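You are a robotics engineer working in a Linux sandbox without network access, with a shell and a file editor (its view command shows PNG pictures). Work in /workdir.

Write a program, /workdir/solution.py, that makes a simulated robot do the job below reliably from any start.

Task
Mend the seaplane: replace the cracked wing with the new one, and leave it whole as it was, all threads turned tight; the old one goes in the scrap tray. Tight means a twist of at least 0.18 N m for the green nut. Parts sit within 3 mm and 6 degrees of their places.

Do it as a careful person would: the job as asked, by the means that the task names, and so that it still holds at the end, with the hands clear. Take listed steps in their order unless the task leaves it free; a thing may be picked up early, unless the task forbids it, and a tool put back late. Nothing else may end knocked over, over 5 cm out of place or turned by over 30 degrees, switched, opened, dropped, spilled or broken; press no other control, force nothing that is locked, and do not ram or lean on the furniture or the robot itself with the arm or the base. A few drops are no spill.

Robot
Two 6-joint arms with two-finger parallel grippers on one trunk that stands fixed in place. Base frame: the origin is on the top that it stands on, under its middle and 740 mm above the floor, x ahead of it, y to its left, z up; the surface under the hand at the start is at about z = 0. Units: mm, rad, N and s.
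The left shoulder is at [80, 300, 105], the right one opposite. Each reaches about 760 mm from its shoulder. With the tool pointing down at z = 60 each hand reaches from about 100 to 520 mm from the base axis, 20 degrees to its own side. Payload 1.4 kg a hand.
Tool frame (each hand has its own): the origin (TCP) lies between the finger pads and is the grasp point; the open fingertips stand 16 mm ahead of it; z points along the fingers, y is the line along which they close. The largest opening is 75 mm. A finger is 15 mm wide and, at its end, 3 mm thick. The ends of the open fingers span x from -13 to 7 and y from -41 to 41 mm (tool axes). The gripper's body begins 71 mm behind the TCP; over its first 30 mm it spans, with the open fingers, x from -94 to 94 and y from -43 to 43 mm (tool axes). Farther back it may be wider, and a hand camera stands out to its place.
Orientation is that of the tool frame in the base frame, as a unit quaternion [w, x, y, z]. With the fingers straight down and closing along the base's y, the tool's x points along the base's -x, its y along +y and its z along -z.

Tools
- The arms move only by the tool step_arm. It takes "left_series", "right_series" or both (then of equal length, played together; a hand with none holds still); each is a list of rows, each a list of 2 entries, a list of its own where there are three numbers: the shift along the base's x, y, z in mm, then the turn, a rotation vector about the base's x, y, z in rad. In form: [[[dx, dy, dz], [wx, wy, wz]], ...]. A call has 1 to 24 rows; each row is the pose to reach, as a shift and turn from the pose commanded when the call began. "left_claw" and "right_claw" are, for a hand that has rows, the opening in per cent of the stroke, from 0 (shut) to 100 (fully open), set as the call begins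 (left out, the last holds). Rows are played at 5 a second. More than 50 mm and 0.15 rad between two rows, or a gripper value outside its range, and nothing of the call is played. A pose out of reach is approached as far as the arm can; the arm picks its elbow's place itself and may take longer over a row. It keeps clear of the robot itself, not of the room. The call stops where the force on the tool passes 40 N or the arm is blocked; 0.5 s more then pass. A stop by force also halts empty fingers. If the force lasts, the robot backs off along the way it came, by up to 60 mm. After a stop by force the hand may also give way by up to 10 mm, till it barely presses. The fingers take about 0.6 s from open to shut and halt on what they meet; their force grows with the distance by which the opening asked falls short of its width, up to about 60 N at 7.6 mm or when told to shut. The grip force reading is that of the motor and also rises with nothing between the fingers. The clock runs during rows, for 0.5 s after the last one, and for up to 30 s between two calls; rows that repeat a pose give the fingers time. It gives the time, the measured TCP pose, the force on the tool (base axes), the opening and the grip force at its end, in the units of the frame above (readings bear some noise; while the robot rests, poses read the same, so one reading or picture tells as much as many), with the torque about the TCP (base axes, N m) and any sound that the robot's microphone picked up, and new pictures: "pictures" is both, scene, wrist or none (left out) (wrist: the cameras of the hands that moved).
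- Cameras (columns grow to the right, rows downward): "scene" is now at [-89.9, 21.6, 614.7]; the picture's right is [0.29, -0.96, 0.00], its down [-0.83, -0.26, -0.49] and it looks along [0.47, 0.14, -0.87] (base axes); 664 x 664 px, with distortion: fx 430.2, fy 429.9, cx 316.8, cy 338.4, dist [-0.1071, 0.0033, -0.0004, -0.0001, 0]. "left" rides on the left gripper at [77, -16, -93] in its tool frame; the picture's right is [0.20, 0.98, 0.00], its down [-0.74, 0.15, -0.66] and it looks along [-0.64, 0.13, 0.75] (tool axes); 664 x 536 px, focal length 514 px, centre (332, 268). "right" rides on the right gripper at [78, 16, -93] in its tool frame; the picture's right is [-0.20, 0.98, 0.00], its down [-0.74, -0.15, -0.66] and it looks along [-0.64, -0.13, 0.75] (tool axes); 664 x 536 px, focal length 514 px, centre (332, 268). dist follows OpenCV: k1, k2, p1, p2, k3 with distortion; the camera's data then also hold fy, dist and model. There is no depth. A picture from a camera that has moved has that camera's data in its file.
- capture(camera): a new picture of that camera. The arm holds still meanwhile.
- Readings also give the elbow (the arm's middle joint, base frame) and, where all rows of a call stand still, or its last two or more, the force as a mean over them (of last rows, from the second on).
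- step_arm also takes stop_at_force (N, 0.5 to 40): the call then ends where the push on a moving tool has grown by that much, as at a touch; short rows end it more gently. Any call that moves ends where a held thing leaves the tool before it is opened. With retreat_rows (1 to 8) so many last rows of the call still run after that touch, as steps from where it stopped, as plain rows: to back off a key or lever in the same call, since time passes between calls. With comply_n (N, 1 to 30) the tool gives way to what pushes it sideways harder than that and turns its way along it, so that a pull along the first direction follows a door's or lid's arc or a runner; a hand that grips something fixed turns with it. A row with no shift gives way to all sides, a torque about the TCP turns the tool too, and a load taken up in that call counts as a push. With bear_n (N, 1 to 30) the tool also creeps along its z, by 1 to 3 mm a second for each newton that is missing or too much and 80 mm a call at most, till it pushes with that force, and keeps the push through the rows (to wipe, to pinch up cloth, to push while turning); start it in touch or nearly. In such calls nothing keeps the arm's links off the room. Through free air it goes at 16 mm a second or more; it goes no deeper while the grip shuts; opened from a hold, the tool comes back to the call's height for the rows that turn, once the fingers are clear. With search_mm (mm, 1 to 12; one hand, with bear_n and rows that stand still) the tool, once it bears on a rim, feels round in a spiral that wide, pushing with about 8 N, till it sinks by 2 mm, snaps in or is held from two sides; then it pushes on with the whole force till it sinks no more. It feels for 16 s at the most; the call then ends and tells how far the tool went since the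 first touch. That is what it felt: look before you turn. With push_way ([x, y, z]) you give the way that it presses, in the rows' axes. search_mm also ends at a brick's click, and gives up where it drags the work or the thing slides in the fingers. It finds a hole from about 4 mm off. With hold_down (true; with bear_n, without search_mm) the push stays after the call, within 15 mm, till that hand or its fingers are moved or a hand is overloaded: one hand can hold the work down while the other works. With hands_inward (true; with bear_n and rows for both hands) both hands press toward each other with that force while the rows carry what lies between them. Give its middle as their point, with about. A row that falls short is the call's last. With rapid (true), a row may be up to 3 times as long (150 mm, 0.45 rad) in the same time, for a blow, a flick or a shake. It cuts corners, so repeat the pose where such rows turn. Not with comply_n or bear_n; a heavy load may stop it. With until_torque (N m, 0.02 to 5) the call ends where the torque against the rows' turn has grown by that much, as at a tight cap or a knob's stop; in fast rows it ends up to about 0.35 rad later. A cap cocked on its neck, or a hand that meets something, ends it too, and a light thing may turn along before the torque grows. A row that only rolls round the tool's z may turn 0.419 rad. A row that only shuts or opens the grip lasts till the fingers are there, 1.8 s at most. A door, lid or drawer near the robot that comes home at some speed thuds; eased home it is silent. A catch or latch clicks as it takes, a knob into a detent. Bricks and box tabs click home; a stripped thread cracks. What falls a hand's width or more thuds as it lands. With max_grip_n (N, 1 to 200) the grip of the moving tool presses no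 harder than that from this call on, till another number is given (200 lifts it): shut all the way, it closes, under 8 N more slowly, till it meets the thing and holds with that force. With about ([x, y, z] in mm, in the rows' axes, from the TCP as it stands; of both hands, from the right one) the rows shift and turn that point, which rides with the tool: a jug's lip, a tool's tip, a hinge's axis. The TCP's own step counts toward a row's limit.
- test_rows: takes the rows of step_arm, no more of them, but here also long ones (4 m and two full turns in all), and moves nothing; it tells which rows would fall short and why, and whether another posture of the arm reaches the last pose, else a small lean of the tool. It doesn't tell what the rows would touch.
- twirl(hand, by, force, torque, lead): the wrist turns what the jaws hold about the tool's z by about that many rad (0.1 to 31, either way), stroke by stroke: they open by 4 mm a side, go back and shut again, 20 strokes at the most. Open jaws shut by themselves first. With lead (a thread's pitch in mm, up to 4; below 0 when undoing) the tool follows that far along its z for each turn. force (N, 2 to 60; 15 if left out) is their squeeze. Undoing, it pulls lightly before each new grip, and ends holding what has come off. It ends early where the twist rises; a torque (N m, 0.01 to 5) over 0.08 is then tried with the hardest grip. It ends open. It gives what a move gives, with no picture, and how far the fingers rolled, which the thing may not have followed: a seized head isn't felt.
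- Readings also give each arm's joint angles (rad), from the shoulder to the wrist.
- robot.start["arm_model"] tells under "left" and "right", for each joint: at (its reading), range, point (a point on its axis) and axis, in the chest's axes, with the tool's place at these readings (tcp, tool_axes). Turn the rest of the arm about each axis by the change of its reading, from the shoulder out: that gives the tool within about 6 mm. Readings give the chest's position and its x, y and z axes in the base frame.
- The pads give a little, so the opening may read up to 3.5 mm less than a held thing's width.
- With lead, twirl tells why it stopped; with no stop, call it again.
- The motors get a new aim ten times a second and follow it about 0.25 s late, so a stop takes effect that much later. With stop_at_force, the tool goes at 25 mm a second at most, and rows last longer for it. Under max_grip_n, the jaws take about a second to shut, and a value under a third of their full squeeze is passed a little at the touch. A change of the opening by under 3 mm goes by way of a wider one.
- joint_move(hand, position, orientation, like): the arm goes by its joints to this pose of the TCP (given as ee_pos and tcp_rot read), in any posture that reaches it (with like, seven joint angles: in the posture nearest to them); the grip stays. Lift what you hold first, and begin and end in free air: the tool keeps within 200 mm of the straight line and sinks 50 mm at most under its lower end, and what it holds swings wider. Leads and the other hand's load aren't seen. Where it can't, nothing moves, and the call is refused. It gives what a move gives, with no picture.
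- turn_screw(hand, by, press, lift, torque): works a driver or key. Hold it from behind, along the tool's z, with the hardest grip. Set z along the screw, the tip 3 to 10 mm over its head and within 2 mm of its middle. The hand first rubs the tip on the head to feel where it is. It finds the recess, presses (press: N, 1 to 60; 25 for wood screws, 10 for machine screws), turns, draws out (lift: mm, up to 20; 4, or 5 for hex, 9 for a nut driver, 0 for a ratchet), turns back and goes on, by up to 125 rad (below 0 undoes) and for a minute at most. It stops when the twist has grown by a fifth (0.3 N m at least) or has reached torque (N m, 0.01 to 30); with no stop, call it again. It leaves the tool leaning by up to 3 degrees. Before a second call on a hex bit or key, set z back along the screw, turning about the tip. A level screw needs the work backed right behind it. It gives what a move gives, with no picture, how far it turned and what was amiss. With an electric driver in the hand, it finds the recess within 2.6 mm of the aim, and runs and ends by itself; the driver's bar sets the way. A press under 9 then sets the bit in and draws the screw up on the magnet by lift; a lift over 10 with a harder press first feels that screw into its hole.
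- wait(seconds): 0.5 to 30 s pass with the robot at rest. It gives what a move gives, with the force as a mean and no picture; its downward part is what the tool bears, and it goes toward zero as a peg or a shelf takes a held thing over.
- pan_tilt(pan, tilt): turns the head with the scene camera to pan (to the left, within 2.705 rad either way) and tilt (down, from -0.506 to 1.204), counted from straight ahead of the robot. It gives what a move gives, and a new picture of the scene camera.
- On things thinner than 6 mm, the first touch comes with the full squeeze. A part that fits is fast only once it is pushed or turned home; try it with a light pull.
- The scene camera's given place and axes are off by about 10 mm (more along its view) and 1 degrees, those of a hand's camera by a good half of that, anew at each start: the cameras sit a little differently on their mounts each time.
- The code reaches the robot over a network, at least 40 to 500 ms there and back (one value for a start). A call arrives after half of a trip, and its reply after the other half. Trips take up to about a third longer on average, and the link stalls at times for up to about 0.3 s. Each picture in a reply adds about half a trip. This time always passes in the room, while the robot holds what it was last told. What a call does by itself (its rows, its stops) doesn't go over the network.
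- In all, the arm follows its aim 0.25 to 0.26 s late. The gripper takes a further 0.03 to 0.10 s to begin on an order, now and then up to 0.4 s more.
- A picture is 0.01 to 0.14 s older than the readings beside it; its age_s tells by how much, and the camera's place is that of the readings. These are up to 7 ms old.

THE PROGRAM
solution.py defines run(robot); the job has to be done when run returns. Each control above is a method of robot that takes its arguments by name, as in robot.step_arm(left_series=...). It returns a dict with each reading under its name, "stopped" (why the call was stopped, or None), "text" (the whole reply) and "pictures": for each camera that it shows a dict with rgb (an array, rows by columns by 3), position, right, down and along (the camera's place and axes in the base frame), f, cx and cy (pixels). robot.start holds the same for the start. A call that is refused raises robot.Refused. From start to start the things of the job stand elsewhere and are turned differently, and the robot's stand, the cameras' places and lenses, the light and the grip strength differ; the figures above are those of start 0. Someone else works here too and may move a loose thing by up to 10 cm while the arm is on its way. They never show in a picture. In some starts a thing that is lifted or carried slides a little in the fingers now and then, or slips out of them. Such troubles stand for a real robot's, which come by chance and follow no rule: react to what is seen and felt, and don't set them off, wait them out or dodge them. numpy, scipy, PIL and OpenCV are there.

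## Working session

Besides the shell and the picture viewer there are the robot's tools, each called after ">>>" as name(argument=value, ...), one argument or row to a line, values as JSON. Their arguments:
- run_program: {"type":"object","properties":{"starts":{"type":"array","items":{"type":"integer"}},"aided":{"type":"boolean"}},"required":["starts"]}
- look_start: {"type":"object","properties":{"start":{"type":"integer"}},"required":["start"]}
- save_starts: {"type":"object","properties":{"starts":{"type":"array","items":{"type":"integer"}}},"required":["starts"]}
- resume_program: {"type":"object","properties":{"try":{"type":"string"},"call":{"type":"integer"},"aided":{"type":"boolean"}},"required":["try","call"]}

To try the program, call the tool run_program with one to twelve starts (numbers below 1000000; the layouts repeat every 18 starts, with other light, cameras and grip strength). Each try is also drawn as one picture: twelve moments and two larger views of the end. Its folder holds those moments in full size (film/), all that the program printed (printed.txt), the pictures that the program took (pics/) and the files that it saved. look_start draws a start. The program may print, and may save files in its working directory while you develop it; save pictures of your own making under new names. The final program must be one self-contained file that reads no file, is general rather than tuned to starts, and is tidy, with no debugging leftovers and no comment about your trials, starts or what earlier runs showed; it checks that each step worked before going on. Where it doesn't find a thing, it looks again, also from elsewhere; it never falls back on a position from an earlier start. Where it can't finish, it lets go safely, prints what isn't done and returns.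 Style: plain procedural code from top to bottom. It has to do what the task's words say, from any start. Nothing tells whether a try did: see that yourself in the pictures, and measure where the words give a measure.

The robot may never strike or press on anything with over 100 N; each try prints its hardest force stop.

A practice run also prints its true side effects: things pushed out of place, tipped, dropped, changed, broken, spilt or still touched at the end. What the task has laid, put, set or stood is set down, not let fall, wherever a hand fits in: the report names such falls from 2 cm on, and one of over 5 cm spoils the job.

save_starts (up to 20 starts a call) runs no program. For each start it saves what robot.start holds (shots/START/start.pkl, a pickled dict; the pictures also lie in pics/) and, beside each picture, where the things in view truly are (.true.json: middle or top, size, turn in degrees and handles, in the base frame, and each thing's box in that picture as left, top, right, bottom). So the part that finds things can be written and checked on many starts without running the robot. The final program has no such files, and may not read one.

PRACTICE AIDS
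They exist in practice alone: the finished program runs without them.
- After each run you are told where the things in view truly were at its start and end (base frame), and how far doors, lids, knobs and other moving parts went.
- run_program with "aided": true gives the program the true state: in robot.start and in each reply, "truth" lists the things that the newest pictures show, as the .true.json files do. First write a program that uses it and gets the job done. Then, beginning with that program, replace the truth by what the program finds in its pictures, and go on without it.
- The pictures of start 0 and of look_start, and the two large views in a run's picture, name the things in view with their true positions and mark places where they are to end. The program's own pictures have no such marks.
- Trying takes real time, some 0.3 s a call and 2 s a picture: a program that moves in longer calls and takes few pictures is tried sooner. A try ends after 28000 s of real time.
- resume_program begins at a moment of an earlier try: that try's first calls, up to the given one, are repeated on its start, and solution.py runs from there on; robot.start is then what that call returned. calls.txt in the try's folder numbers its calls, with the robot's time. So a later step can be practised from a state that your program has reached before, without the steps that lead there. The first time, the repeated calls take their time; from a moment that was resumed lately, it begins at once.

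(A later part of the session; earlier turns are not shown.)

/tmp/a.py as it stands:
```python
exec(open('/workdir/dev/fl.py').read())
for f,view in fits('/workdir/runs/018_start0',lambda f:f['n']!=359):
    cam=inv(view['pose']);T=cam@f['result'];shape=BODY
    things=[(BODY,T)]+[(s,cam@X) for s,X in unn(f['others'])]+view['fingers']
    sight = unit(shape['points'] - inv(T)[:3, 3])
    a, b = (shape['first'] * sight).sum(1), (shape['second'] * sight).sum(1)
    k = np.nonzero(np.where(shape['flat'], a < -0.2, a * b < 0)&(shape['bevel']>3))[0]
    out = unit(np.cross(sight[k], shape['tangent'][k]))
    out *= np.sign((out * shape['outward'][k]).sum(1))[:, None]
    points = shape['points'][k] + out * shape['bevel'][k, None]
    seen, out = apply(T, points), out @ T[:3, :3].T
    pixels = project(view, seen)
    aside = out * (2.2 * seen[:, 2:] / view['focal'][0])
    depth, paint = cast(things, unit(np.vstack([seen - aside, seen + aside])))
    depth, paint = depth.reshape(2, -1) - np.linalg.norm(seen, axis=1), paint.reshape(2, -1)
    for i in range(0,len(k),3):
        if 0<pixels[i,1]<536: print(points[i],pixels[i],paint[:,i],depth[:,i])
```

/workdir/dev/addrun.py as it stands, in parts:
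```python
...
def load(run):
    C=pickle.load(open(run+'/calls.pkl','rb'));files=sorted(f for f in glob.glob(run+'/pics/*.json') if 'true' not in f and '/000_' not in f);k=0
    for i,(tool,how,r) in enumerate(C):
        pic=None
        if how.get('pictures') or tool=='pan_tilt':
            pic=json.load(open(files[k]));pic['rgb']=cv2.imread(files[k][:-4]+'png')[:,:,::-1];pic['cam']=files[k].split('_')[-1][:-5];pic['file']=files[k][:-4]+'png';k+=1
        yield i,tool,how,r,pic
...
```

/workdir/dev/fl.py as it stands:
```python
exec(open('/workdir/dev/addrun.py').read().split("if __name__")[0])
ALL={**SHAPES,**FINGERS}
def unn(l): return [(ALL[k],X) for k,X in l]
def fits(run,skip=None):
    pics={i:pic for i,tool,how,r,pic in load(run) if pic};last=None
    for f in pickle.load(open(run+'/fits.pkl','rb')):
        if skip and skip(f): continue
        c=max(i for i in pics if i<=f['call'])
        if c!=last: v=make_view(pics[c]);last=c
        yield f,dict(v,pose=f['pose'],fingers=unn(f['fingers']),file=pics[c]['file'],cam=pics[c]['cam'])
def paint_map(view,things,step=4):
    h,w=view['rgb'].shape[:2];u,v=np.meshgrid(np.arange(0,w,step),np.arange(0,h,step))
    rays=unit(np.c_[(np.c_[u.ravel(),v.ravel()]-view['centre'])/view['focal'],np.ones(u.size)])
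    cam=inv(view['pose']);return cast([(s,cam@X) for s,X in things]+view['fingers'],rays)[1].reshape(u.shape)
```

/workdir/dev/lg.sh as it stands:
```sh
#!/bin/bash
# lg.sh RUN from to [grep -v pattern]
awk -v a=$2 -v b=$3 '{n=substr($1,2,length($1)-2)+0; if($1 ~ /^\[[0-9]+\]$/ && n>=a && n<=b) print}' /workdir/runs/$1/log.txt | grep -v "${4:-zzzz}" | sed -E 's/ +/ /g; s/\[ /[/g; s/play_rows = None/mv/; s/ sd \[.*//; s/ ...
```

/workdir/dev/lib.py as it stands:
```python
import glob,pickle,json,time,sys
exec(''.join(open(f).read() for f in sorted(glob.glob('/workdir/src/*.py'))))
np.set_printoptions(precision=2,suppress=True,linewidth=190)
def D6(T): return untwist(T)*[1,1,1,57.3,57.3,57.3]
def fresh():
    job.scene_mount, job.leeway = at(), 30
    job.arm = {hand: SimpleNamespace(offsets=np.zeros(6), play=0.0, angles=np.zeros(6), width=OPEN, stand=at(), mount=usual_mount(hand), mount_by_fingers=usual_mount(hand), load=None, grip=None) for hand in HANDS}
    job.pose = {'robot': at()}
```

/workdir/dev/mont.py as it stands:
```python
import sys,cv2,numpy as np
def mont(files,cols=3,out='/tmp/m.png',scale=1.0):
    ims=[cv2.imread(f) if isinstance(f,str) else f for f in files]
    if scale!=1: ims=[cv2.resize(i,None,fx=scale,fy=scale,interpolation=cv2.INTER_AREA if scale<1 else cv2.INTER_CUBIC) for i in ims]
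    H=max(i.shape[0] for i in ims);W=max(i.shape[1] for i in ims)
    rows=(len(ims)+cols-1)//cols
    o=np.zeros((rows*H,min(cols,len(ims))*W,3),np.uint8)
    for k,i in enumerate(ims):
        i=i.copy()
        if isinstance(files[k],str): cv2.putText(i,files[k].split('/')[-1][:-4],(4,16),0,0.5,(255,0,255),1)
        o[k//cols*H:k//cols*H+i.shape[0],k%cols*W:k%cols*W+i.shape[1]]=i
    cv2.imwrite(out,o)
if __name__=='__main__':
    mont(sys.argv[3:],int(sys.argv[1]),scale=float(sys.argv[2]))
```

```bash
cd /workdir && sed -i "s/if how.get('pictures') or tool=='pan_tilt'/if how.get('pictures') == 'wrist' or tool=='pan_tilt'/" dev/addrun.py && python3 /tmp/a.py; W=220 dev/lg.sh 018_start0 335 375 | head -90
```

```text
[  8.32 -64.72  69.69] [165.69  59.85] [4 0] [-3.11  7.14]
[ -8.32 -64.72  69.69] [165.32  12.99] [4 0] [-2.76  3.34]
[ 19.41 135.89  70.62] [629.38 193.99] [0 0] [-11.4  -10.01]
[ 19.41 117.66  70.62] [592.51 185.65] [-1 -1] [inf inf]
[19.41 99.43 70.62] [554.69 177.1 ] [-1 -1] [inf inf]
[19.41 81.2  70.62] [515.91 168.33] [-1 -1] [inf inf]
[19.41 62.97 70.62] [476.11 159.33] [4 3] [-0.76 65.76]
[19.41 44.74 70.62] [435.26 150.09] [0 0] [-107.52 -106.92]
[19.41 26.51 70.62] [393.32 140.61] [0 0] [-105.25 -104.68]
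[19.41  8.28 70.62] [350.23 130.87] [0 0] [-103.68 -103.13]
[19.41 -9.95 70.62] [305.97 120.86] [0 0] [-102.85 -102.3 ]
[ 19.41 -28.18  70.62] [260.46 110.57] [0 0] [-102.77 -102.23]
[ 19.41 -46.41  70.62] [213.67  99.99] [4 3] [-2.37 61.5 ]
[ 13.87 147.37  71.15] [661.26 190.14] [1 1] [-35.71 -36.41]
[ -2.77 147.37  71.15] [689.13 158.57] [0 0] [-10.75  -9.04]
[-19.57 146.3   61.12] [706.03 108.92] [0 0] [-23.21 -23.2 ]
[-19.68  30.58  35.96] [428.49  11.3 ] [0 0] [-131.7  -131.95]
[-19.69 130.55  54.53] [665.19  91.53] [4 4] [-7.16 -1.01]
[-19.69 112.97  50.94] [623.71  77.19] [4 4] [-6.29 -0.29]
[-19.69  95.38  47.36] [582.13  62.82] [ 4 -1] [-5.49   inf]
[-19.69  77.8   43.78] [540.45  48.41] [ 4 -1] [-4.73   inf]
[-19.69  60.22  40.19] [498.67  33.96] [0 0] [-132.14 -132.4 ]
[-19.69  42.63  36.61] [456.79  19.48] [0 0] [-132.71 -132.96]
[335] mv n3 l [344.5 -115.4 59.2 -180. 24.5] F[-0.7 1.9 0.6] Mz -0.01 w65.2 err[0.4 0.3 -0.3 0.4] spare 20
[336] TRUTH {'cracked wi': [(357, -126, 9, -1, 0)], 'scrap tray': [(355, -127, 14, -90, 0)]}
[336] mv n1 l [344.5 -115.4 59.1 -180. 24.5] F[-0.7 0. 0. ] Mz 0.00 w65.2 err[0. -0. -0.1 0.1] spare 21
[336] fit#347 n1 r30 111/143=0.78 d [-0.5 -5.6 3.3 -0.1 -0.3 0.1]
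[336] look_at = 6.70 
[339] mv n51 l [101.6 495.2 222.1 -109.7 36.9] F[1. 0.1 -0.4] Mz 0.03 w65.2 err[1.7 1.1 1. 0.3] spare 23
[340] find_furniture = True 
[340] ===== 6 put_on new wing sim 866.2 real 815
[340] take_for new wing . 
[340] take new wing . 
[340] choose_grip = (left,[-1.7 0. 14. 180. 6. ]) 
[341] mv n19 l [367.8 332.1 84.4 -148.3 6.3] F[-0.7 0.8 -1.2] Mz 0.00 w65.2 err[-0.6 0.5 1.4 0.4] spare 28
[341] fit#348 n1 r44 122/144=0.85 d [3.8 1.9 1.6 -0.1 -0.5 1.4]
[341] look_at = 5.60 
[342] mv n5 l [369.7 334.6 47.2 -146.7 6.3] F[0. -0.9 -0.2] Mz 0.00 w65.2 err[-0.9 -0.6 0.1 0.1] spare 36
[342] fit#349 n1 r25 123/149=0.83 d [0.1 -0.1 -0.4 0. 0. 0. ]
[342] look_at = 0.44 
[343] mv n4 l [370.6 334.9 34.2 -146.4 6.1] F[0.9 0.6 1. ] Mz -0.03 w65.2 err[-0.1 -0.3 0. 0.4] spare 39
[344] mv n3 l [371. 335.5 33. -146.3 6.4] F[0.5 -0.5 1.3] Mz 0.00 w47.4 err[0.4 0.7 -1.2 0.3] spare 38
[344] close_on = True l [371. 335.5 33. -146.3 6.4] F[0.5 -0.5 1.3] Mz 0.00 w47.4
[344] lift_free left new wing 45.00
[345] mv n6 l [372.2 336.4 74.9 -146.1 6. ] F[-0.3 0.4 -1.1] Mz -0.02 w47.4 err[1.2 1.1 -3.1 0.6] spare 29
[345] slide_on left [0. 0. 77. 0.1 0. ]
[345] line_up left [0. 0. 77. 0.1 0. ] 6
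[346] !! step_arm stopped in row 7 (left hand): the held thing left the tool; the commanded pose is now the measured one | stopped in row 7 (left hand): the held thing left the tool; the commanded pose is now the measure
[346] TRUTH {'new wing': [(388, 328, 19, 32, 0)]}
[346] play_rows RAISED Lost('new wing')
[346] line_up RAISED Lost('new wing')
[346] slide_on RAISED Lost('new wing')
[346] recover new wing
[347] mv n3 l [373.9 277.3 132.5 -160.6 8.3] F[-0.2 0.1 -0.4] Mz -0.01 w65.0 err[154.7 220.4 -34.3 71.5] spare 10
[348] mv n4 l [375.4 278.3 163.4 -160.4 7.2] F[0.2 -0.4 -0.3] Mz -0.03 w65.0 err[1.6 0.9 -9.1 1.2] spare 9
[348] refind_plane
[349] mv n20 l [101.1 501.2 215.3 -107.9 36.5] F[0.2 1. 1.6] Mz -0.04 w65.0 err[1.2 7.1 -5.7 1.9] spare 23
[350] fit#350 n1 r18 269/343=0.78 d [-0.5 -0.2 -0.2 -0.1 -0. 0.1]
[352] mv n28 l [199.4 88.3 165.1 124.3 11.8] F[1.2 -0.5 1.7] Mz 0.01 w75.0 err[-1. 2.7 -4.6 1.3] spare 15
[352] fit#351 n1 r30 128/166=0.77 d [0. -0.8 0.3 -0. -0. 0.3]
[352] fit#352 n1 r10 4/123=0.03 d [-0.1 0. -0.4 -0.1 0.4 0.1]
[352] sight_on_studs = False False
[353] mv n14 l [194.2 75.2 174. -166.3 11.2] F[-0.3 -0.1 0.7] Mz -0.03 w75.0 err[0.9 4.5 -2.7 0.7] spare 15
[353] fit#353 n1 r30 73/100=0.73 d [-0.9 0.4 0.1 0. 0. -0.5]
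[353] fit#354 n1 r10 0/190=0.00 d [0. 0. -0. 0. -0. -0.]
[353] sight_on_studs = False False
[355] mv n26 l [217.6 86.5 177.5 53.1 12.8] F[-0.6 0.4 -0.8] Mz 0.02 w75.0 err[0.7 0.4 0.9 0.9] spare 15
[355] fit#355 n1 r29 18/27=0.67 d [0.9 -0.7 -0.1 -0. -0. -0.8]
[355] sight_on_studs = False False
[355] find_on_studs = False 
[355] locate new wing
[357] mv n35 l [99. 495.5 219. -109.7 36.8] F[1.3 -0.8 -1.7] Mz 0.03 w75.0 err[-0.9 1.5 -2.1 0.2] spare 23
[358] take_for new wing . 
[358] take new wing . 
[358] choose_grip = (left,[-1.7 0. 14. 180. 6. ]) 
[359] mv n20 l [376.7 332.2 84. -147.8 6.3] F[-0.3 -1.1 0.8] Mz 0.02 w64.6 err[3.2 0.6 1. 0.6] spare 27
[359] fit#356 n1 r45 122/142=0.86 d [2.1 2.2 1.5 -0.2 -0.5 0.9]
[359] look_at = 4.11 
[360] mv n5 l [371.7 334.5 44.3 -146.9 6.1] F[0.4 0.5 -0.1] Mz 0.00 w64.6 err[-2.2 -0. -2.7 0.4] spare 36
[360] fit#357 n1 r25 124/150=0.83 d [-0.3 -0.3 0. 0.1 0. -0. ]
[360] look_at = 0.51 
[361] mv n3 l [373.2 334.2 34.4 -147.2 6.5] F[1.5 0.3 2. ] Mz -0.02 w64.6 err[-0.5 0.1 -0.2 0.1] spare 38
[362] mv n3 l [373.1 333.9 33. -147.1 6.3] F[0.7 -0.8 0.1] Mz 0.01 w47.6 err[-0.1 -0.3 -1.3 0.3] spare 39
[362] close_on = True l [373.1 333.9 33. -147.1 6.3] F[0.7 -0.8 0.1] Mz 0.01 w47.6
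[362] lift_free left new wing 45.00
[363] mv n6 l [372.2 333.4 75.6 -147.1 5.5] F[-0.5 -0.7 -3.4] Mz 0.02 w47.6 err[-0.9 -0.3 -2.4 0.7] spare 29
[363] slide_on left [0. 0. 77. 0.6 0. ]
[363] line_up left [0. 0. 77. 0.6 0. ] 6
[364] TRUTH {'new wing': [(229, 51, 153, -52, 0)]}
[364] mv n23 l [217.6 58.1 165.9 128.7 5.9] F[-0.4 0.7 -1.8] Mz 0.01 w47.6 err[-0.5 0.7 -0.5 0.1] spare 10
[364] fit#358 n1 r26 108/135=0.80 d [0.1 0. 0.2 0.1 0.1 -0.1]
[364] check_grip = True 
[364] fit#359 n1 r27 14/16=0.88 d [1. 0.8 0.1 -0. 0. -0.3]
[364] line_up left [0. 0. 77. 0.6 0. ] 6
[365] TRUTH {'new wing': [(230, 49, 153, -52, 0)]}
[365] mv n2 l [218.8 56. 165.8 128.6 6.3] F[0.7 -0.4 -1.1] Mz -0.03 w47.6 err[0.9 -1.5 -0.4 0.3] spare 10
[365] fit#360 n1 r26 109/136=0.80 d [0. 0. -0. 0. 0. 0.]
[365] check_grip = True 
[365] fit#361 n1 r27 14/16=0.88 d [1.2 0.8 0.1 -0. 0. -0.3]
[365] line_up left [0. 0. 77. 0.6 0. ] 6
[366] TRUTH {'new wing': [(228, 51, 153, -52, 0)]}
[366] mv n2 l [216.5 58.1 166.1 128.7 5.6] F[-0.1 -0.2 -1. ] Mz 0.02 w47.6 err[-1.4 0.6 -0.1 0.5] spare 10
[366] fit#362 n1 r26 108/135=0.80 d [-0. 0. -0. -0. -0. -0.]
[366] check_grip = True 
[366] fit#363 n1 r27 14/16=0.88 d [1.2 0.8 0.1 -0. 0. -0.2]
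[366] line_up left [0. 0. 77. 0.6 0. ] 6
[367] TRUTH {'new wing': [(230, 51, 153, -52, 0)]}
[367] mv n2 l [218.6 58.5 166. 128.7 6. ] F[-0.2 -2. 0.4] Mz 0.02 w47.6 err[0.7 1. -0.2 0.1] spare 10
[367] fit#364 n1 r26 108/135=0.80 d [-0. -0. 0. 0. 0. 0.]
[367] check_grip = True 
[367] fit#365 n1 r27 14/16=0.88 d [1.3 1.2 0.1 -0. 0. -0.1]
[367] line_up left [0. 0. 77. 0.6 0. ] 6
[368] TRUTH {'new wing': [(230, 50, 153, -52, 0)]}
```

```bash
cd /workdir && python3 dev/mont.py 2 1.0 runs/018_start0/f359.jpg runs/018_start0/f355.jpg runs/018_start0/f353.jpg runs/018_start0/f351.jpg
```

```text
(no output)
```

View /tmp/m.png

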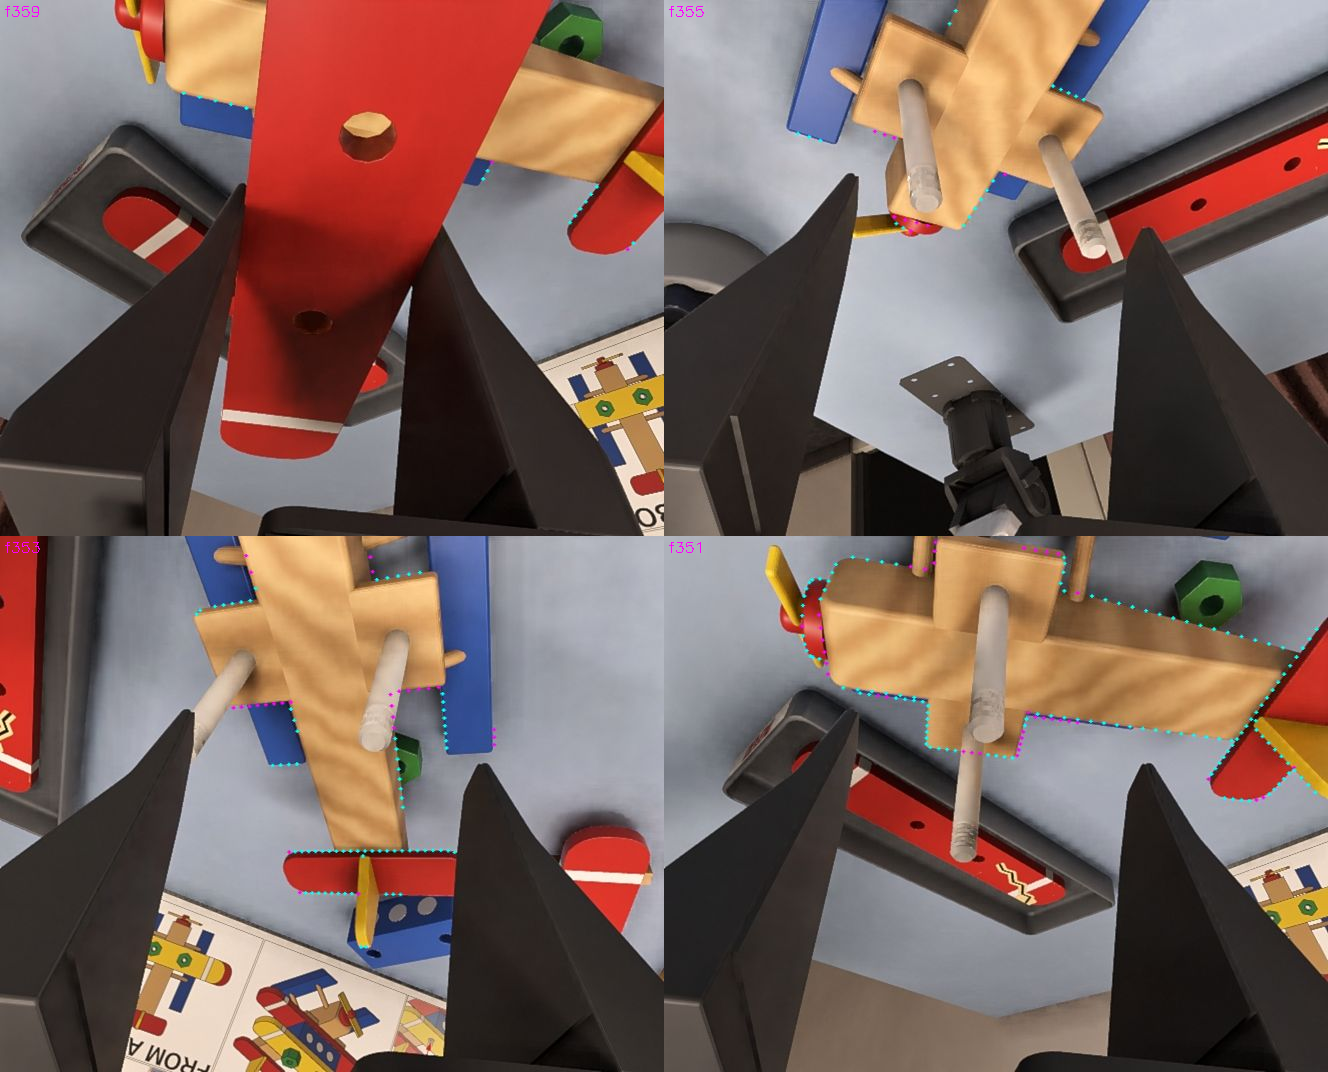

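```bash
cd /workdir && cat > /tmp/b.py <<'E'
import pickle, numpy as np
for s in (0,1,7,12,15,16):
    try: F=pickle.load(open(f'/workdir/runs/018_start{s}/fits.pkl','rb'))
    except: continue
    print(s,[(f['n'],float('%.1g'%np.abs(f['guess'][:3,:3].T@f['guess'][:3,:3]-np.eye(3)).max())) for f in F[::12]])
    print(' view',[(float('%.1g'%np.abs(f['pose'][:3,:3].T@f['pose'][:3,:3]-np.eye(3)).max())) for f in F[::24]])
E
python3 /tmp/b.py
```

```text
0 [(1, 1e-18), (13, 3e-15), (25, 2e-13), (37, 1e-15), (49, 6e-15), (61, 1e-14), (73, 2e-14), (85, 1e-13), (97, 4e-13), (109, 2e-12), (121, 7e-12), (133, 5e-11), (145, 5e-11), (157, 7e-11), (169, 2e-10), (181, 4e-10), (193, 5e-10), (205, 1e-09), (217, 3e-09), (229, 4e-09), (241, 1e-08), (253, 2e-08), (265, 5e-08), (277, 1e-07), (289, 1e-07), (301, 7e-07), (313, 1e-06), (325, 3e-06), (337, 0.0001), (349, 1e-15), (361, 0.02)]
 view [2e-16, 8e-16, 1e-15, 7e-16, 8e-16, 9e-16, 8e-16, 1e-15, 7e-16, 9e-16, 6e-16, 7e-16, 8e-16, 1e-15, 8e-16, 8e-16]
1 [(1, 0.0), (13, 3e-15), (25, 2e-13), (37, 1e-15), (49, 2e-15), (61, 4e-15), (73, 6e-15), (85, 7e-15), (97, 8e-15), (109, 1e-14), (121, 3e-14), (133, 5e-14), (145, 7e-18), (157, 1e-10), (169, 2e-09), (181, 1e-08), (193, 2e-06), (205, 0.0), (217, 0.004), (229, 0.03)]
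 view [6e-16, 1e-15, 8e-16, 8e-16, 8e-16, 9e-16, 1e-15, 1e-15, 3e-15, 9e-16]
7 [(1, 2e-18), (13, 4e-15), (25, 3e-13), (37, 8e-16), (49, 4e-14), (61, 3e-12), (73, 9e-11), (85, 6e-09), (97, 4e-07), (109, 3e-05), (121, 0.003), (133, 2e-16), (145, 1e-17), (157, 1e-17)]
 view [1e-15, 1e-15, 1e-15, 9e-16, 9e-16, 9e-16, 8e-16]
12 [(1, 2e-16), (13, 3e-15), (25, 2e-13), (37, 8e-16), (49, 4e-14), (61, 1e-17), (73, 4e-11), (85, 1e-09), (97, 2e-08), (109, 7e-08), (121, 2e-07), (133, 3e-07), (145, 9e-05), (157, 4e-15), (169, 5e-15), (181, 1e-14), (193, 2e-14), (205, 1e-16), (217, 0.0), (229, 1e-16), (241, 2e-16), (253, 1e-16), (265, 1e-16), (277, 7e-18), (289, 0.0)]
 view [1e-15, 8e-16, 1e-15, 1e-15, 8e-16, 8e-16, 7e-16, 9e-16, 8e-16, 9e-16, 1e-15, 9e-16, 1e-15]
15 [(1, 2e-16), (13, 3e-15), (25, 2e-13), (37, 2e-15), (49, 1e-13), (61, 8e-12), (73, 2e-10), (85, 2e-08), (97, 1e-06), (109, 2e-16), (121, 0.001), (133, 0.008)]
 view [6e-16, 1e-15, 8e-16, 7e-16, 1e-15, 9e-16]
16 [(1, 1e-17), (13, 1e-15), (25, 9e-14)]
 view [7e-16, 9e-16]
```

```bash
cd /workdir && cat dev/t18.py dev/lib.py dev/nuts.py; python3 - <<'E'
import json
for s in range(18):
    t=json.load(open(f'/workdir/shots/{s}/pics/000_scene.true.json'))['things']
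    print(s,' '.join(f"{x['name'][:6]}:{[round(v) for v in x['centre'][:2]]},{round(x['yaw'])}" for x in t if x['name'] in('yellow wing','new wing','scrap tray','seaplane leaflet')))
E
```

```text
exec(open('/workdir/dev/lib.py').read())
for s in range(18):
    st=pickle.load(open(f'/workdir/shots/{s}/start.pkl','rb'));tr={t['name']:t for t in json.load(open(f'/workdir/shots/{s}/pics/000_scene.true.json'))['things']}
    begin(SimpleNamespace(start=st));t0=time.time()
    for h in HANDS: job.arm[h].stand=arm_errors(h,np.zeros(14))[1]
    T=lambda n,z,d=0:at(tr[n]['centre'][0]-8,tr[n]['centre'][1],z,(tr[n]['yaw']+d)*DEG)
    for n in job.on_plane: job.pose[n]=T('yellow wing',0)@PLACES[n]
    job.pose['tray']=T('scrap tray',0,90);job.pose['leaflet']=T('seaplane leaflet',0,90)@at(-96);job.pose['new wing']=T('new wing',19)
    o=[]
    for n in NUTS:
        h,l=choose_turner(n);o.append((h[0],round(l/DEG),[round(np.ptp(roll_range(h,level(job.pose[n],z),l))/DEG) for z in (137,150,157)]))
    def show(c): return None if c is None else (c[0][0],round(tilt_of(c[1])/DEG),round((c[1]@at(z=16))[0,3]))
    for n in NUTS: del job.pose[n]
    for n,g in (('yellow wing',[]),('cabin',[]),('cracked wing',[job.pose['tray']@at(0,0,9,y) for y in (0,np.pi)]),('new wing',[job.pose['body']@at(0,0,77,y) for y in (0,np.pi)])):
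        o.append(show(choose_grip(n,g,grips(n))));del job.pose[n]
    print(s,*o,round(time.time()-t0,1))
import glob,pickle,json,time,sys
exec(''.join(open(f).read() for f in sorted(glob.glob('/workdir/src/*.py'))))
np.set_printoptions(precision=2,suppress=True,linewidth=190)
def D6(T): return untwist(T)*[1,1,1,57.3,57.3,57.3]
def fresh():
    job.scene_mount, job.leeway = at(), 30
    job.arm = {hand: SimpleNamespace(offsets=np.zeros(6), play=0.0, angles=np.zeros(6), width=OPEN, stand=at(), mount=usual_mount(hand), mount_by_fingers=usual_mount(hand), load=None, grip=None) for hand in HANDS}
    job.pose = {'robot': at()}
import re,sys
for r in sys.argv[1:]:
    o=[]
    for l in open(f'/workdir/runs/{r}/log.txt'):
        if '=====' in l:
            if o and len(o)>3: print(*o)
            o=[r[4:]+':'+l.split()[2]]
        m=re.search(r'sight_on_studs = (\w+) .* z ([\d.]+) drift \[\s*(\S+)\s+(\S+)\s+\S+\s+(\S+)',l)
        if m: o.append(f"{'' if m[1]=='True' else 'X'}{float(m[2])-100:.1f}({float(m[5]):.0f})"); last=m
        m=re.search(r'turn_nut = (\S+)',l)
        if m and abs(float(m[1]))>0.9: o.append('r'+m[1])
        m=re.search(r'twist_on_nut = (\S+)',l)
        if m: o.append('t'+m[1].replace('0.','.'))
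        if 'lift_free' in l: o.append(f'LIFT d{last[3]},{last[4]}')
        if 'plane_stands = False' in l: o.append('NOSTAND')
        if 'recover' in l: o.append('REC'+l.split()[0])
    if len(o)>3: print(*o)
0 new wi:[385, 329],33 yellow:[228, 71],-70 scrap :[355, -120],-90 seapla:[645, 175],-87
1 new wi:[233, 191],5 yellow:[180, -6],-91 scrap :[355, -220],-90 seapla:[663, -27],-90
2 new wi:[251, 180],9 yellow:[253, -20],-117 scrap :[355, -270],-90 seapla:[639, -60],-89
3 new wi:[380, 294],0 yellow:[289, 31],-79 scrap :[355, -170],-90 seapla:[654, -31],-88
4 new wi:[189, 152],7 yellow:[206, -45],-126 scrap :[305, -320],-90 seapla:[606, -68],-89
5 new wi:[229, 175],2 yellow:[302, -1],-112 scrap :[355, -270],-90 seapla:[625, 29],-88
6 new wi:[248, 197],-21 yellow:[217, 24],-93 scrap :[355, -270],-90 seapla:[642, -26],-89
7 new wi:[294, 267],-14 yellow:[319, 16],-63 scrap :[355, -170],-90 seapla:[638, 88],-89
8 new wi:[223, 144],6 yellow:[249, -47],-116 scrap :[355, -270],-90 seapla:[615, 67],-82
9 new wi:[325, 165],8 yellow:[253, -8],-76 scrap :[355, -270],-90 seapla:[637, -55],-90
10 new wi:[326, 206],-18 yellow:[177, 32],-93 scrap :[355, -270],-90 seapla:[604, 52],-95
11 new wi:[376, 278],-7 yellow:[164, 66],-93 scrap :[355, -170],-90 seapla:[637, 100],-92
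12 new wi:[300, 247],9 yellow:[165, 29],-103 scrap :[305, -220],-90 seapla:[564, 129],-88
13 new wi:[271, 227],5 yellow:[301, 82],-95 scrap :[355, -170],-90 seapla:[614, 165],-98
14 new wi:[300, 299],-9 yellow:[267, 69],-55 scrap :[355, -170],-90 seapla:[651, 123],-89
15 new wi:[221, 155],0 yellow:[352, -100],-101 scrap :[355, -270],-90 seapla:[646, -41],-94
16 new wi:[285, 331],-20 yellow:[313, 114],-129 scrap :[305, -120],-90 seapla:[602, 63],-89
17 new wi:[325, 260],18 yellow:[215, 39],-126 scrap :[355, -220],-90 seapla:[646, -28],-92
```

```bash
cd /workdir && W=200 dev/lg.sh 018_start12 395 505 "fit#" | head -170
```

```text
[395] mv n3 l [307.3 397.5 19.5 -150.3 12. ] F[1.1 -0.4 -0.4] Mz 0.00 w47.1 err[-0.8 -0. -0.8 0.1] spare 49
[395] close_on = True l [307.3 397.5 19.5 -150.3 12. ] F[1.1 -0.4 -0.4] Mz 0.00 w47.1
[395] lift_free left yellow wing 45.00
[396] mv n6 l [306. 397.1 63.3 -150.2 11.3] F[-1.3 0.7 -3.7] Mz -0.03 w47.1 err[-1. -0.6 -1.2 0.7] spare 39
[396] slide_on left [0. 0. 123. -0. 0.]
[396] line_up left [0. 0. 123. -0. 0.] 6
[398] TRUTH {'yellow win': [(143, -8, 152, -69, 1)], 'green nut': [(374, 154, 8, -61, 0), (155, -24, 170, -33, 90)]}
[398] mv n29 l [139.8 -4.3 166.7 112.1 11.4] F[0.3 -1.8 -0.1] Mz -0.01 w47.1 err[-0.2 -0.2 -1.2 0.5] spare 14
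[398] check_grip = True 
[399] mv n1 l [139.7 -4.9 163. 112.3 11.9] F[-1.4 3.7 -3.6] Mz 0.01 w47.1 err[0. -0.1 -1.7 0.2] spare 15
[400] mv n1 l [138.9 -4.8 165.3 112.3 11.9] F[-1.2 2.2 -1.6] Mz 0.00 w47.1 err[-0.8 -0. 0.6 0.3] spare 15
[401] mv n1 l [140.3 -5.8 165. 112.7 12.3] F[0.2 -0.5 -1.6] Mz -0.01 w47.1 err[0.6 -1. 0.2 0.5] spare 15
[402] mv n1 l [140.5 -4. 165. 112.2 11.8] F[-1.1 2.4 -2.8] Mz 0.07 w47.1 err[0.9 0.8 0.3 0.3] spare 15
[402] lower left [141. -7.9 123. -67.5 0. ] (25.50,23.00,20.00,16.00,9.00,2,-2)
[403] mv n2 l [140.5 -5.3 163.3 112.3 12. ] F[0.4 0.5 -0.9] Mz -0.01 w47.1 err[0.8 -0.5 1.1 0.2] spare 15
[404] mv n2 l [140.2 -4.7 158.8 112.4 11.8] F[0.5 -1.7 0.3] Mz -0.01 w47.1 err[0.5 0.1 -0.9 0.2] spare 16
[405] mv n2 l [139.7 -5.1 155.9 112.3 11.7] F[1.2 -2.6 0.7] Mz -0.02 w47.1 err[-0. -0.3 -0.8 0.3] spare 17
[406] mv n2 l [139.4 -4.6 151.5 112.3 11.6] F[-0.2 2.9 -2.6] Mz -0.04 w47.1 err[-0.3 0.1 -1.2 0.4] spare 18
[407] mv n4 l [139.5 -4.8 144.9 112.3 11.7] F[0.9 -2.3 1.5] Mz -0.02 w47.1 err[-0.2 -0. -0.8 0.3] spare 19
[408] mv n4 l [139.5 -4.7 137.6 112.3 11.7] F[0.3 -1.2 0.7] Mz 0.01 w47.1 err[-0.1 0.1 -1.1 0.3] spare 21
[409] mv n2 l [139.5 -5. 137.3 112.4 11.8] F[0.6 -1.2 3. ] Mz 0.01 w47.1 err[-0.2 -0.2 2.6 0.2] spare 22
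[410] mv n3 l [139.9 -4.7 137.3 112.3 11.8] F[0.3 -1.9 2.8] Mz -0.01 w65.3 err[0.2 0.1 2.6 0.1] spare 22
[411] mv n3 l [140.1 -4.1 167.7 112.2 12. ] F[-0.8 1.4 -0.7] Mz 0.03 w65.3 err[0.2 0.5 0.4 0.2] spare 14
[412] TRUTH {'cabin bloc': [(142, -9, 100, -69, 0)], 'yellow win': [(142, -8, 123, -69, 0)], 'green nut': [(374, 154, 8, -61, 0), (155, -24, 141, 13, 90)]}
[412] mv n1 l [140.1 -4.1 167.8 112.2 12. ] F[-0.8 0.4 -1. ] Mz 0.02 w65.3 err[-0. -0. 0.1 0. ] spare 14
[412] sight_on_studs = True AT [-0.2 0.2 123. -0. 0. ] z 123.00 drift [42.4 -13.1 0. 33.9 0. ]
[412] ===== 9 screw_on first nut sim 925.2 real 903
[412] start_thread first nut
[412] choose_turner = (left,0.07) 
[412] take_for first nut . ((0,left,[-0. -1.1 10.8 -90. 4. ]),(0,left,[1. -0.6 10.8 -30. 4. ]),(0,left,[1. 0.6 10.8 30. 4. ]),(0,left,[0. 1.1 10.8 90. 4. ]),(0,left,[-1. 0.6 10.8 150. 4. ]),(0,left,[-
[412] take first nut . ((0,left,[-0. -1.1 10.8 -90. 4. ]),(0,left,[1. -0.6 10.8 -30. 4. ]),(0,left,[1. 0.6 10.8 30. 4. ]),(0,left,[0. 1.1 10.8 90. 4. ]),(0,left,[-1. 0.6 10.8 150. 4. ]),(0,left,[-1. -
[412] choose_grip = (left,[-1. -0.6 10.8 -150. 4. ]) 
[413] mv n19 l [370.3 160.3 72.6 150.8 4.7] F[-0.3 -0.2 0.1] Mz -0.03 w52.1 err[0.8 -0.3 1.8 0.6] spare 25
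[413] look_at = 1.45 
[414] mv n5 l [369.2 159. 38.5 150.2 3.9] F[-3.4 2.6 0.8] Mz 0.00 w52.1 err[0.5 -0.5 -0.8 0.2] spare 32
[414] look_at = 1.22 
[415] mv n5 l [369.5 160.2 19.6 150.3 4.2] F[1.3 -0.3 1. ] Mz 0.00 w52.1 err[0.4 0. -0.4 0.2] spare 36
[416] mv n3 l [368.5 161. 18.5 150.2 3.9] F[-0.1 -0.1 0.3] Mz -0.01 w26.0 err[-1. 0.8 -1.1 0.3] spare 36
[416] close_on = True l [368.5 161. 18.5 150.2 3.9] F[-0.1 -0.1 0.3] Mz -0.01 w26.0
[416] lift_free left first nut 45.00
[417] mv n6 l [368.1 161. 61.6 150. 3.8] F[0.2 -0.1 -1.2] Mz 0.01 w26.0 err[-0.2 0.3 -1.9 0.3] spare 27
[417] line_up left [-33. 0. 148. 50. 0.] 4
[418] TRUTH {'green nut': [(129, 22, 156, -19, 1), (155, -24, 141, 13, 90)]}
[418] mv n19 l [125.9 23.4 164.9 -167.9 3.8] F[-0.1 0.9 0.3] Mz -0.01 w26.0 err[-0.6 1.3 0.5 0.5] spare 4
[418] check_grip = True 
[419] mv n1 l [127.9 25. 161.9 -167.4 3. ] F[-0.6 -0.8 0.7] Mz 0.03 w26.0 err[0.6 -0.8 0.5 0.3] spare 4
[420] mv n1 l [128. 25.1 161.9 -167.3 3. ] F[0.4 -0.6 -0.1] Mz 0.00 w26.0 err[0.7 -0.7 0.5 0.4] spare 4
[421] mv n1 l [126.8 26.9 160.8 -167.9 2.9] F[-1.2 2.5 -3. ] Mz -0.01 w26.0 err[-0.4 1.1 -0.6 0.3] spare 4
[422] mv n1 l [127.2 24.8 162.3 -167.6 2.7] F[-0.6 1.6 -1. ] Mz -0.03 w26.0 err[-0.1 -1. 1. 0.4] spare 4
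[423] TRUTH {'green nut': [(130, 24, 153, -19, 1), (155, -24, 141, 13, 90)]}
[423] mv n1 l [127.4 24.8 162.3 -167.6 2.8] F[0.7 0.9 -0.7] Mz 0.01 w26.0 err[0.2 0. 0. 0.1] spare 4
[423] check_grip = True 
[424] mv n1 l [126.4 25. 162.3 -167. 3.2] F[0.8 -1.3 0.4] Mz -0.01 w26.0 err[-1. -0.6 1.1 0.1] spare 4
[425] mv n1 l [127.2 25.1 161.8 -167.2 3.3] F[0.9 -1.2 1.1] Mz 0.03 w26.0 err[-0.2 -0.6 0.6 0.2] spare 4
[426] mv n1 l [127.3 25. 161.7 -167. 3.1] F[0.9 -0.7 1. ] Mz -0.01 w26.0 err[-0.1 -0.7 0.5 0.1] spare 4
[426] lower left [128.6 26.3 148. -16.2 0. ] (-2)
[427] mv n4 l [127.5 25.3 157.8 -167. 3.1] F[0.1 -1.1 2.7] Mz -0.02 w26.0 err[0. -0.3 2.6 0.2] spare 5
[429] mv n23 l [131. 26. 157.6 14.7 3.5] F[0.2 1.6 0.8] Mz 0.03 w26.0 err[0.6 -1.8 3.4 1.3] spare 8
[429] turn_nut = 1.39 
[430] mv n5 l [130.3 27.7 161.4 14.7 3.4] F[0.3 -0.7 -0.4] Mz -0.03 w26.0 err[-0.7 1.7 -1.2 0.2] spare 7
[431] mv n1 l [129.7 28.5 170.2 14.6 3.5] F[0.2 0.3 -1.8] Mz -0.02 w26.0 err[-0.5 0.7 -1.2 0.1] spare 5
[431] line_up left [-33. 0. 148. 53.9 0. ] 4
[433] TRUTH {'green nut': [(132, 26, 154, -15, 2), (155, -24, 141, 13, 90)]}
[433] mv n36 l [128.1 26.4 163. -164.1 3.4] F[1.3 -0.7 0.5] Mz 0.00 w26.0 err[0.7 0.2 -1.2 0.6] spare 3
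[433] check_grip = True 
[434] mv n1 l [126. 27.7 161.1 -164. 2.8] F[-0.4 -0.7 0.7] Mz 0.00 w26.0 err[0.3 -0.4 -0.2 0.2] spare 4
[435] TRUTH {'green nut': [(129, 27, 151, -15, 2), (155, -24, 141, 13, 90)]}
[435] mv n1 l [126. 27.7 161.1 -164. 2.8] F[0. -0.9 0.4] Mz 0.03 w26.0 err[0. 0. 0. 0.] spare 4
[435] check_grip = True 
[436] mv n1 l [127.6 25.7 161.7 -163.9 2.9] F[-0.6 1.7 -0.6] Mz 0.00 w26.0 err[-0.2 0.9 0.5 0.4] spare 4
[437] mv n1 l [127.4 25.6 161.8 -164. 3.1] F[0.1 1.1 -0.2] Mz 0.00 w26.0 err[-0.4 0.8 0.5 0.2] spare 4
[438] mv n1 l [128.6 23.6 160.4 -163.8 3.2] F[0.4 0. 0.5] Mz -0.01 w26.0 err[0.7 -1.2 -0.9 0.2] spare 4
[439] mv n1 l [126.5 25.9 160.2 -164. 3. ] F[0.4 -0.7 -0.5] Mz 0.01 w26.0 err[-1.3 1. -1.1 0.4] spare 4
[440] TRUTH {'green nut': [(130, 25, 151, -15, 2), (155, -24, 141, 13, 90)]}
[440] mv n1 l [126.7 25.7 160. -164. 3. ] F[-0.1 -0.7 0.4] Mz 0.04 w26.0 err[0.2 -0.1 -0.2 0.1] spare 4
[440] check_grip = True 
[440] line_up left [-32. 0. 148. 57.3 0. ] 4
[441] TRUTH {'green nut': [(132, 25, 155, -15, 1), (155, -24, 141, 13, 90)]}
[441] mv n2 l [128.4 25.9 164.7 -164.3 3.4] F[0.4 0.2 -1.1] Mz 0.04 w26.0 err[0.4 -0.2 0.5 0.2] spare 3
[441] check_grip = True 
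[441] line_up left [-34. 0. 148. 57.4 0. ] 4
[442] TRUTH {'green nut': [(131, 26, 155, -15, 2), (155, -24, 141, 13, 90)]}
[442] mv n2 l [127.9 27.2 164. -164.3 3.1] F[0. -2.2 0.6] Mz -0.01 w26.0 err[0.6 -0.5 -0.2 0.2] spare 3
[442] check_grip = True 
[442] line_up left [-33. 1. 148. 57.5 0. ] 4
[443] TRUTH {'green nut': [(133, 26, 156, -15, 2), (155, -24, 141, 13, 90)]}
[443] mv n2 l [129.4 27.4 164.8 -164.2 3.1] F[-0.2 0.6 -1.6] Mz -0.01 w26.0 err[0.8 0.3 0.6 0.3] spare 3
[443] check_grip = True 
[443] line_up left [-33. -1. 148. 57.4 0. ] 4
[444] TRUTH {'green nut': [(131, 25, 156, -15, 2), (155, -24, 141, 13, 90)]}
[444] mv n2 l [127.2 26. 165. -164.5 3.2] F[0. 0.5 -0.8] Mz 0.05 w26.0 err[0.5 -0.4 0.9 0.1] spare 3
[444] check_grip = True 
[444] put_aside left
[445] choose_spot = [310. 160. 8. -90. 0.] 
[445] lay_down left [310. 160. 8. -90. 0.]
[446] TRUTH {'green nut': [(313, 154, 53, -90, 2), (155, -24, 141, 13, 90)]}
[446] mv n17 l [307.9 159.5 62.7 120.7 3.1] F[0.2 0.7 0.3] Mz 0.00 w26.0 err[-1.1 -1.3 0.5 0.1] spare 30
[446] check_grip = True 
[446] lower left [310. 160. 8. -90. 0.] (30,18,6,-2)
[447] mv n5 l [309.4 161.7 45.7 120.7 3.5] F[2.5 -2.9 1.2] Mz 0.04 w26.0 err[0.3 0.8 -1.4 0.3] spare 33
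[448] mv n5 l [308.7 161.9 34.6 120.7 3.4] F[0.8 -0.2 0.6] Mz 0.03 w26.0 err[-0.3 1. -0.5 0.2] spare 36
[449] mv n5 l [308.8 161.8 23. 120.7 3.4] F[-0.2 -0.5 0.7] Mz 0.01 w26.0 err[-0.3 0.9 -0.1 0.2] spare 39
[450] mv n5 l [308.5 162.2 17.8 120.7 3.4] F[-0.3 0.4 4. ] Mz 0.01 w26.0 err[-0.5 1.3 2.7 0.2] spare 41
[451] mv n3 l [315.6 164.9 19. 120.4 4.7] F[1.1 1.5 4.2] Mz -0.03 w52.0 err[6.6 4. 3.8 1.8] spare 41
[452] mv n3 l [312.6 163.7 52.8 120.6 3.9] F[0.6 -0.8 -1.3] Mz 0.02 w52.3 err[-2.9 -1.2 -1.2 1. ] spare 33
[453] TRUTH {'green nut': [(313, 156, 8, -90, 0), (155, -24, 141, 13, 90)]}
[453] mv n1 l [312.8 163.6 52.5 120.6 3.9] F[-0.2 -0.2 -0.4] Mz 0.01 w52.3 err[0.2 -0.1 -0.3 0. ] spare 33
[453] look_at = 1.77 
[453] start_thread RAISED Lost('first nut')
[453] recover first nut
[454] mv n3 l [312.8 163.5 52.5 120.6 4. ] F[0.7 -0.7 -0.1] Mz -0.02 w52.3 err[0. -0.2 -0. 0.1] spare 33
[455] mv n4 l [311.9 163.9 91.2 120.6 3.7] F[-0.1 -0.5 -1.2] Mz 0.01 w52.3 err[-0.9 0.4 -1.3 0.3] spare 24
[455] refind_plane
[457] mv n25 l [107.5 496.5 224. -103.7 38.2] F[1.4 -0.6 -1. ] Mz -0.01 w52.3 err[-0.2 -1.3 -0.3 0.5] spare 23
[460] mv n29 l [119.8 56.2 192.5 104.4 19.9] F[1. 0.1 0. ] Mz 0.03 w75.1 err[-1.2 -0.1 1.5 0.4] spare 17
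[460] sight_on_studs = False False
[461] mv n17 l [100.1 75.5 232.1 176. 27.6] F[-1.2 0.7 -2.2] Mz 0.05 w75.1 err[-1.8 1.3 -2.2 0.4] spare 15
[461] sight_on_studs = False False
[463] mv n30 l [125.7 103.8 254.2 31. 31.7] F[-0.4 0.2 0.8] Mz -0.02 w75.1 err[1.9 0.8 -1.1 0.4] spare 12
[463] sight_on_studs = False False
[463] find_on_studs = False 
[463] locate first nut
[465] mv n38 l [107.8 495.3 223.6 -103.4 38.5] F[1.2 0.2 2.5] Mz 0.07 w75.1 err[0.1 -2.5 -0.8 0.4] spare 23
[466] start_thread first nut
[466] choose_turner = (left,0.07) 
[466] take_for first nut . ((0,left,[-0. -1.1 10.8 -90. 4. ]),(0,left,[1. -0.6 10.8 -30. 4. ]),(0,left,[1. 0.6 10.8 30. 4. ]),(0,left,[0. 1.1 10.8 90. 4. ]),(0,left,[-1. 0.6 10.8 150. 4. ]),(0,left,[-
[466] take first nut . ((0,left,[-0. -1.1 10.8 -90. 4. ]),(0,left,[1. -0.6 10.8 -30. 4. ]),(0,left,[1. 0.6 10.8 30. 4. ]),(0,left,[0. 1.1 10.8 90. 4. ]),(0,left,[-1. 0.6 10.8 150. 4. ]),(0,left,[-1. -
[466] choose_grip = (left,[-1. 0.6 10.8 150. 4. ]) 
[467] mv n24 l [306.6 160. 70.5 149.9 4.4] F[-1.4 1.4 -1.1] Mz 0.02 w51.8 err[0.1 -0.5 1.7 0.4] spare 29
[467] look_at = 2.02 
[468] mv n6 l [307.2 160.8 38.3 121.4 3.9] F[0.6 0.2 0.7] Mz -0.02 w51.8 err[-1.1 -0.9 -0.4 0.2] spare 35
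[468] look_at = 0.54 
[469] mv n5 l [308.2 162.2 19.7 121.4 4. ] F[0. -0.1 1. ] Mz -0.01 w51.8 err[-0.4 0.4 -0.1 0.2] spare 40
[470] mv n3 l [308.3 162.7 17.9 121.3 3.7] F[-0.2 -0.4 -0.6] Mz 0.03 w26.4 err[0.1 0.5 -1.8 0.3] spare 40
[470] close_on = True l [308.3 162.7 17.9 121.3 3.7] F[-0.2 -0.4 -0.6] Mz 0.03 w26.4
[470] lift_free left first nut 45.00
[471] mv n6 l [307.5 163.8 62.1 121.3 3.4] F[-1.8 1.7 -1.2] Mz 0.04 w25.9 err[-0.6 1.1 -0.9 0.3] spare 30
[471] line_up left [-33. 0. 148. 104.1 0. ] 4
[472] TRUTH {'seaplane b': [(172, 3, 70, -69, 0)], 'new wing': [(141, -9, 77, -68, 0)], 'cabin bloc': [(142, -9, 100, -68, 0)], 'green nut': [(134, 25, 152, -20, 3), (154, -24, 141, 12, 90)]}
[472] mv n16 l [129.3 25.5 164.1 -168.9 4.2] F[0.8 -0.6 -0.1] Mz 0.00 w26.1 err[2.4 -0.1 0.1 0.5] spare 4
[472] check_grip = True 
[472] line_up left [-33. 0. 148. 104. 0.] 4
[473] TRUTH {'green nut': [(132, 24, 155, -19, 0), (154, -24, 141, 12, 90)]}
[473] mv n2 l [127.7 24.9 166.9 -168. 1. ] F[-0.3 0.7 0.5] Mz 0.01 w26.1 err[0.1 -0.2 0.3 0.3] spare 4
[473] check_grip = True 
[473] line_up left [-32. 0. 148. 103.8 0. ] 4
[474] TRUTH {'green nut': [(131, 24, 155, -19, 1), (154, -24, 141, 12, 90)]}
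[474] mv n2 l [127.3 24.5 166.6 -167.9 0.6] F[-1.6 1.8 -0.2] Mz 0.02 w26.1 err[-0.6 0.3 -0.2 0.2] spare 3
[474] check_grip = True 
[474] line_up left [-34. 0. 148. 103.6 0. ] 4
[475] TRUTH {'green nut': [(130, 25, 154, -19, 2), (154, -24, 141, 12, 90)]}
[475] mv n2 l [126.8 25.6 166.4 -167.9 0.9] F[0.6 -0.7 0.2] Mz 0.01 w26.1 err[-0.7 0.3 -0.4 0.4] spare 3
[475] check_grip = True 
[475] line_up left [-33. 1. 148. 103.7 0. ] 4
[476] TRUTH {'green nut': [(132, 23, 154, -19, 2), (154, -24, 141, 12, 90)]}
[476] mv n2 l [128.4 23.9 166. -167.4 0.7] F[0.5 -0.3 0.1] Mz 0.01 w26.1 err[-0.5 -1.1 -0.8 0.2] spare 3
[476] check_grip = True 
[476] line_up left [-33. -1. 148. 103.5 0. ] 4
[477] TRUTH {'green nut': [(129, 23, 157, -19, 2), (154, -24, 141, 12, 90)]}
[477] mv n2 l [125.8 24.4 169. -167.8 0.9] F[-0.8 -1.3 1.1] Mz 0.00 w26.1 err[-1.2 0. 2.2 0.2] spare 3
[477] check_grip = True 
[477] put_aside left
[478] choose_spot = [310. 160. 8. -30. 0.] 
[478] lay_down left [310. 160. 8. -30. 0.]
[479] TRUTH {'green nut': [(313, 155, 52, -90, 2), (154, -24, 141, 12, 90)]}
[479] mv n18 l [307.7 159.7 64.1 120.6 1.4] F[0.1 0.7 0.6] Mz -0.02 w26.1 err[-1.2 -1.3 -0.8 0.3] spare 26
[479] check_grip = True 
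[479] lower left [310. 160. 8. -30. 0.] (30,18,6,-2)
[480] mv n5 l [308.8 162. 50. 121. 1.2] F[-0.3 -0.1 0.3] Mz 0.02 w26.1 err[-0.1 1. 0.4 0.5] spare 30
[481] mv n5 l [308.5 162.5 36.3 120.8 1.1] F[-1.9 1.2 0.1] Mz 0.01 w26.1 err[-0.4 1.6 -1.3 0.3] spare 33
```

```bash
cd /workdir && tail -22 runs/018_start16/log.txt | cut -c1-200; ls runs/018_start16/pics | grep scene.png | tail -5; python3 dev/mont.py 2 0.8 $(ls runs/018_start16/pics/*scene.png | tail -4)
```

```text
[35] fit#28 n2 r30 121/133=0.91 d [  8.5   4.9 -10.2   0.1  -0.1  -0. ] sd [0.1 0.1 0.2 0.1 0.2 0.2]
[35] fit#29 n6 r23 443/488=0.91 d [ 0.6  0.2  0.1 -0.2 -0.1 -0.1] sd [0.2 0.2 0.1 0.1 0.1 0.1]
[37] play_rows = None n43 r [ 105.7 -497.5  222.6  107.2   37.2] F[ 1.2  0.3 -0.2] Mz -0.07 w74.9 err[ 0.9  0.6 -0.9  0.4] spare 23
[38] fit#30 n6 r8 556/677=0.82 d [ 0.2 -1.7  3.4  0.3 -0.8 -2.2] sd [0.8 0.7 1.1 0.2 0.2 0.1]
[39] find_furniture = True 
[40] locate new wing
[44] locate RAISED Stuck('the new wing was not found')
[44] Traceback (most recent call last):
  File "solution.py", line 1787, in run
    step(*what)
    ~~~~^^^^^^^
  File "solution.py", line 1090, in survey
    locate('new wing')
    ~~~~~~^^^^^^^^^^^^
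  File "solution.py", line 1762, in g
    try: r = f(*a, **k)
             ~^^^^^^^^^
  File "solution.py", line 1067, in locate
    raise Stuck(f'the {name} was not found')
<run_path>.Stuck: the new wing was not found

[44] END real 94 cpu 11 sim 110.8
053_scene.png
054_scene.png
055_scene.png
056_scene.png
057_scene.png
```

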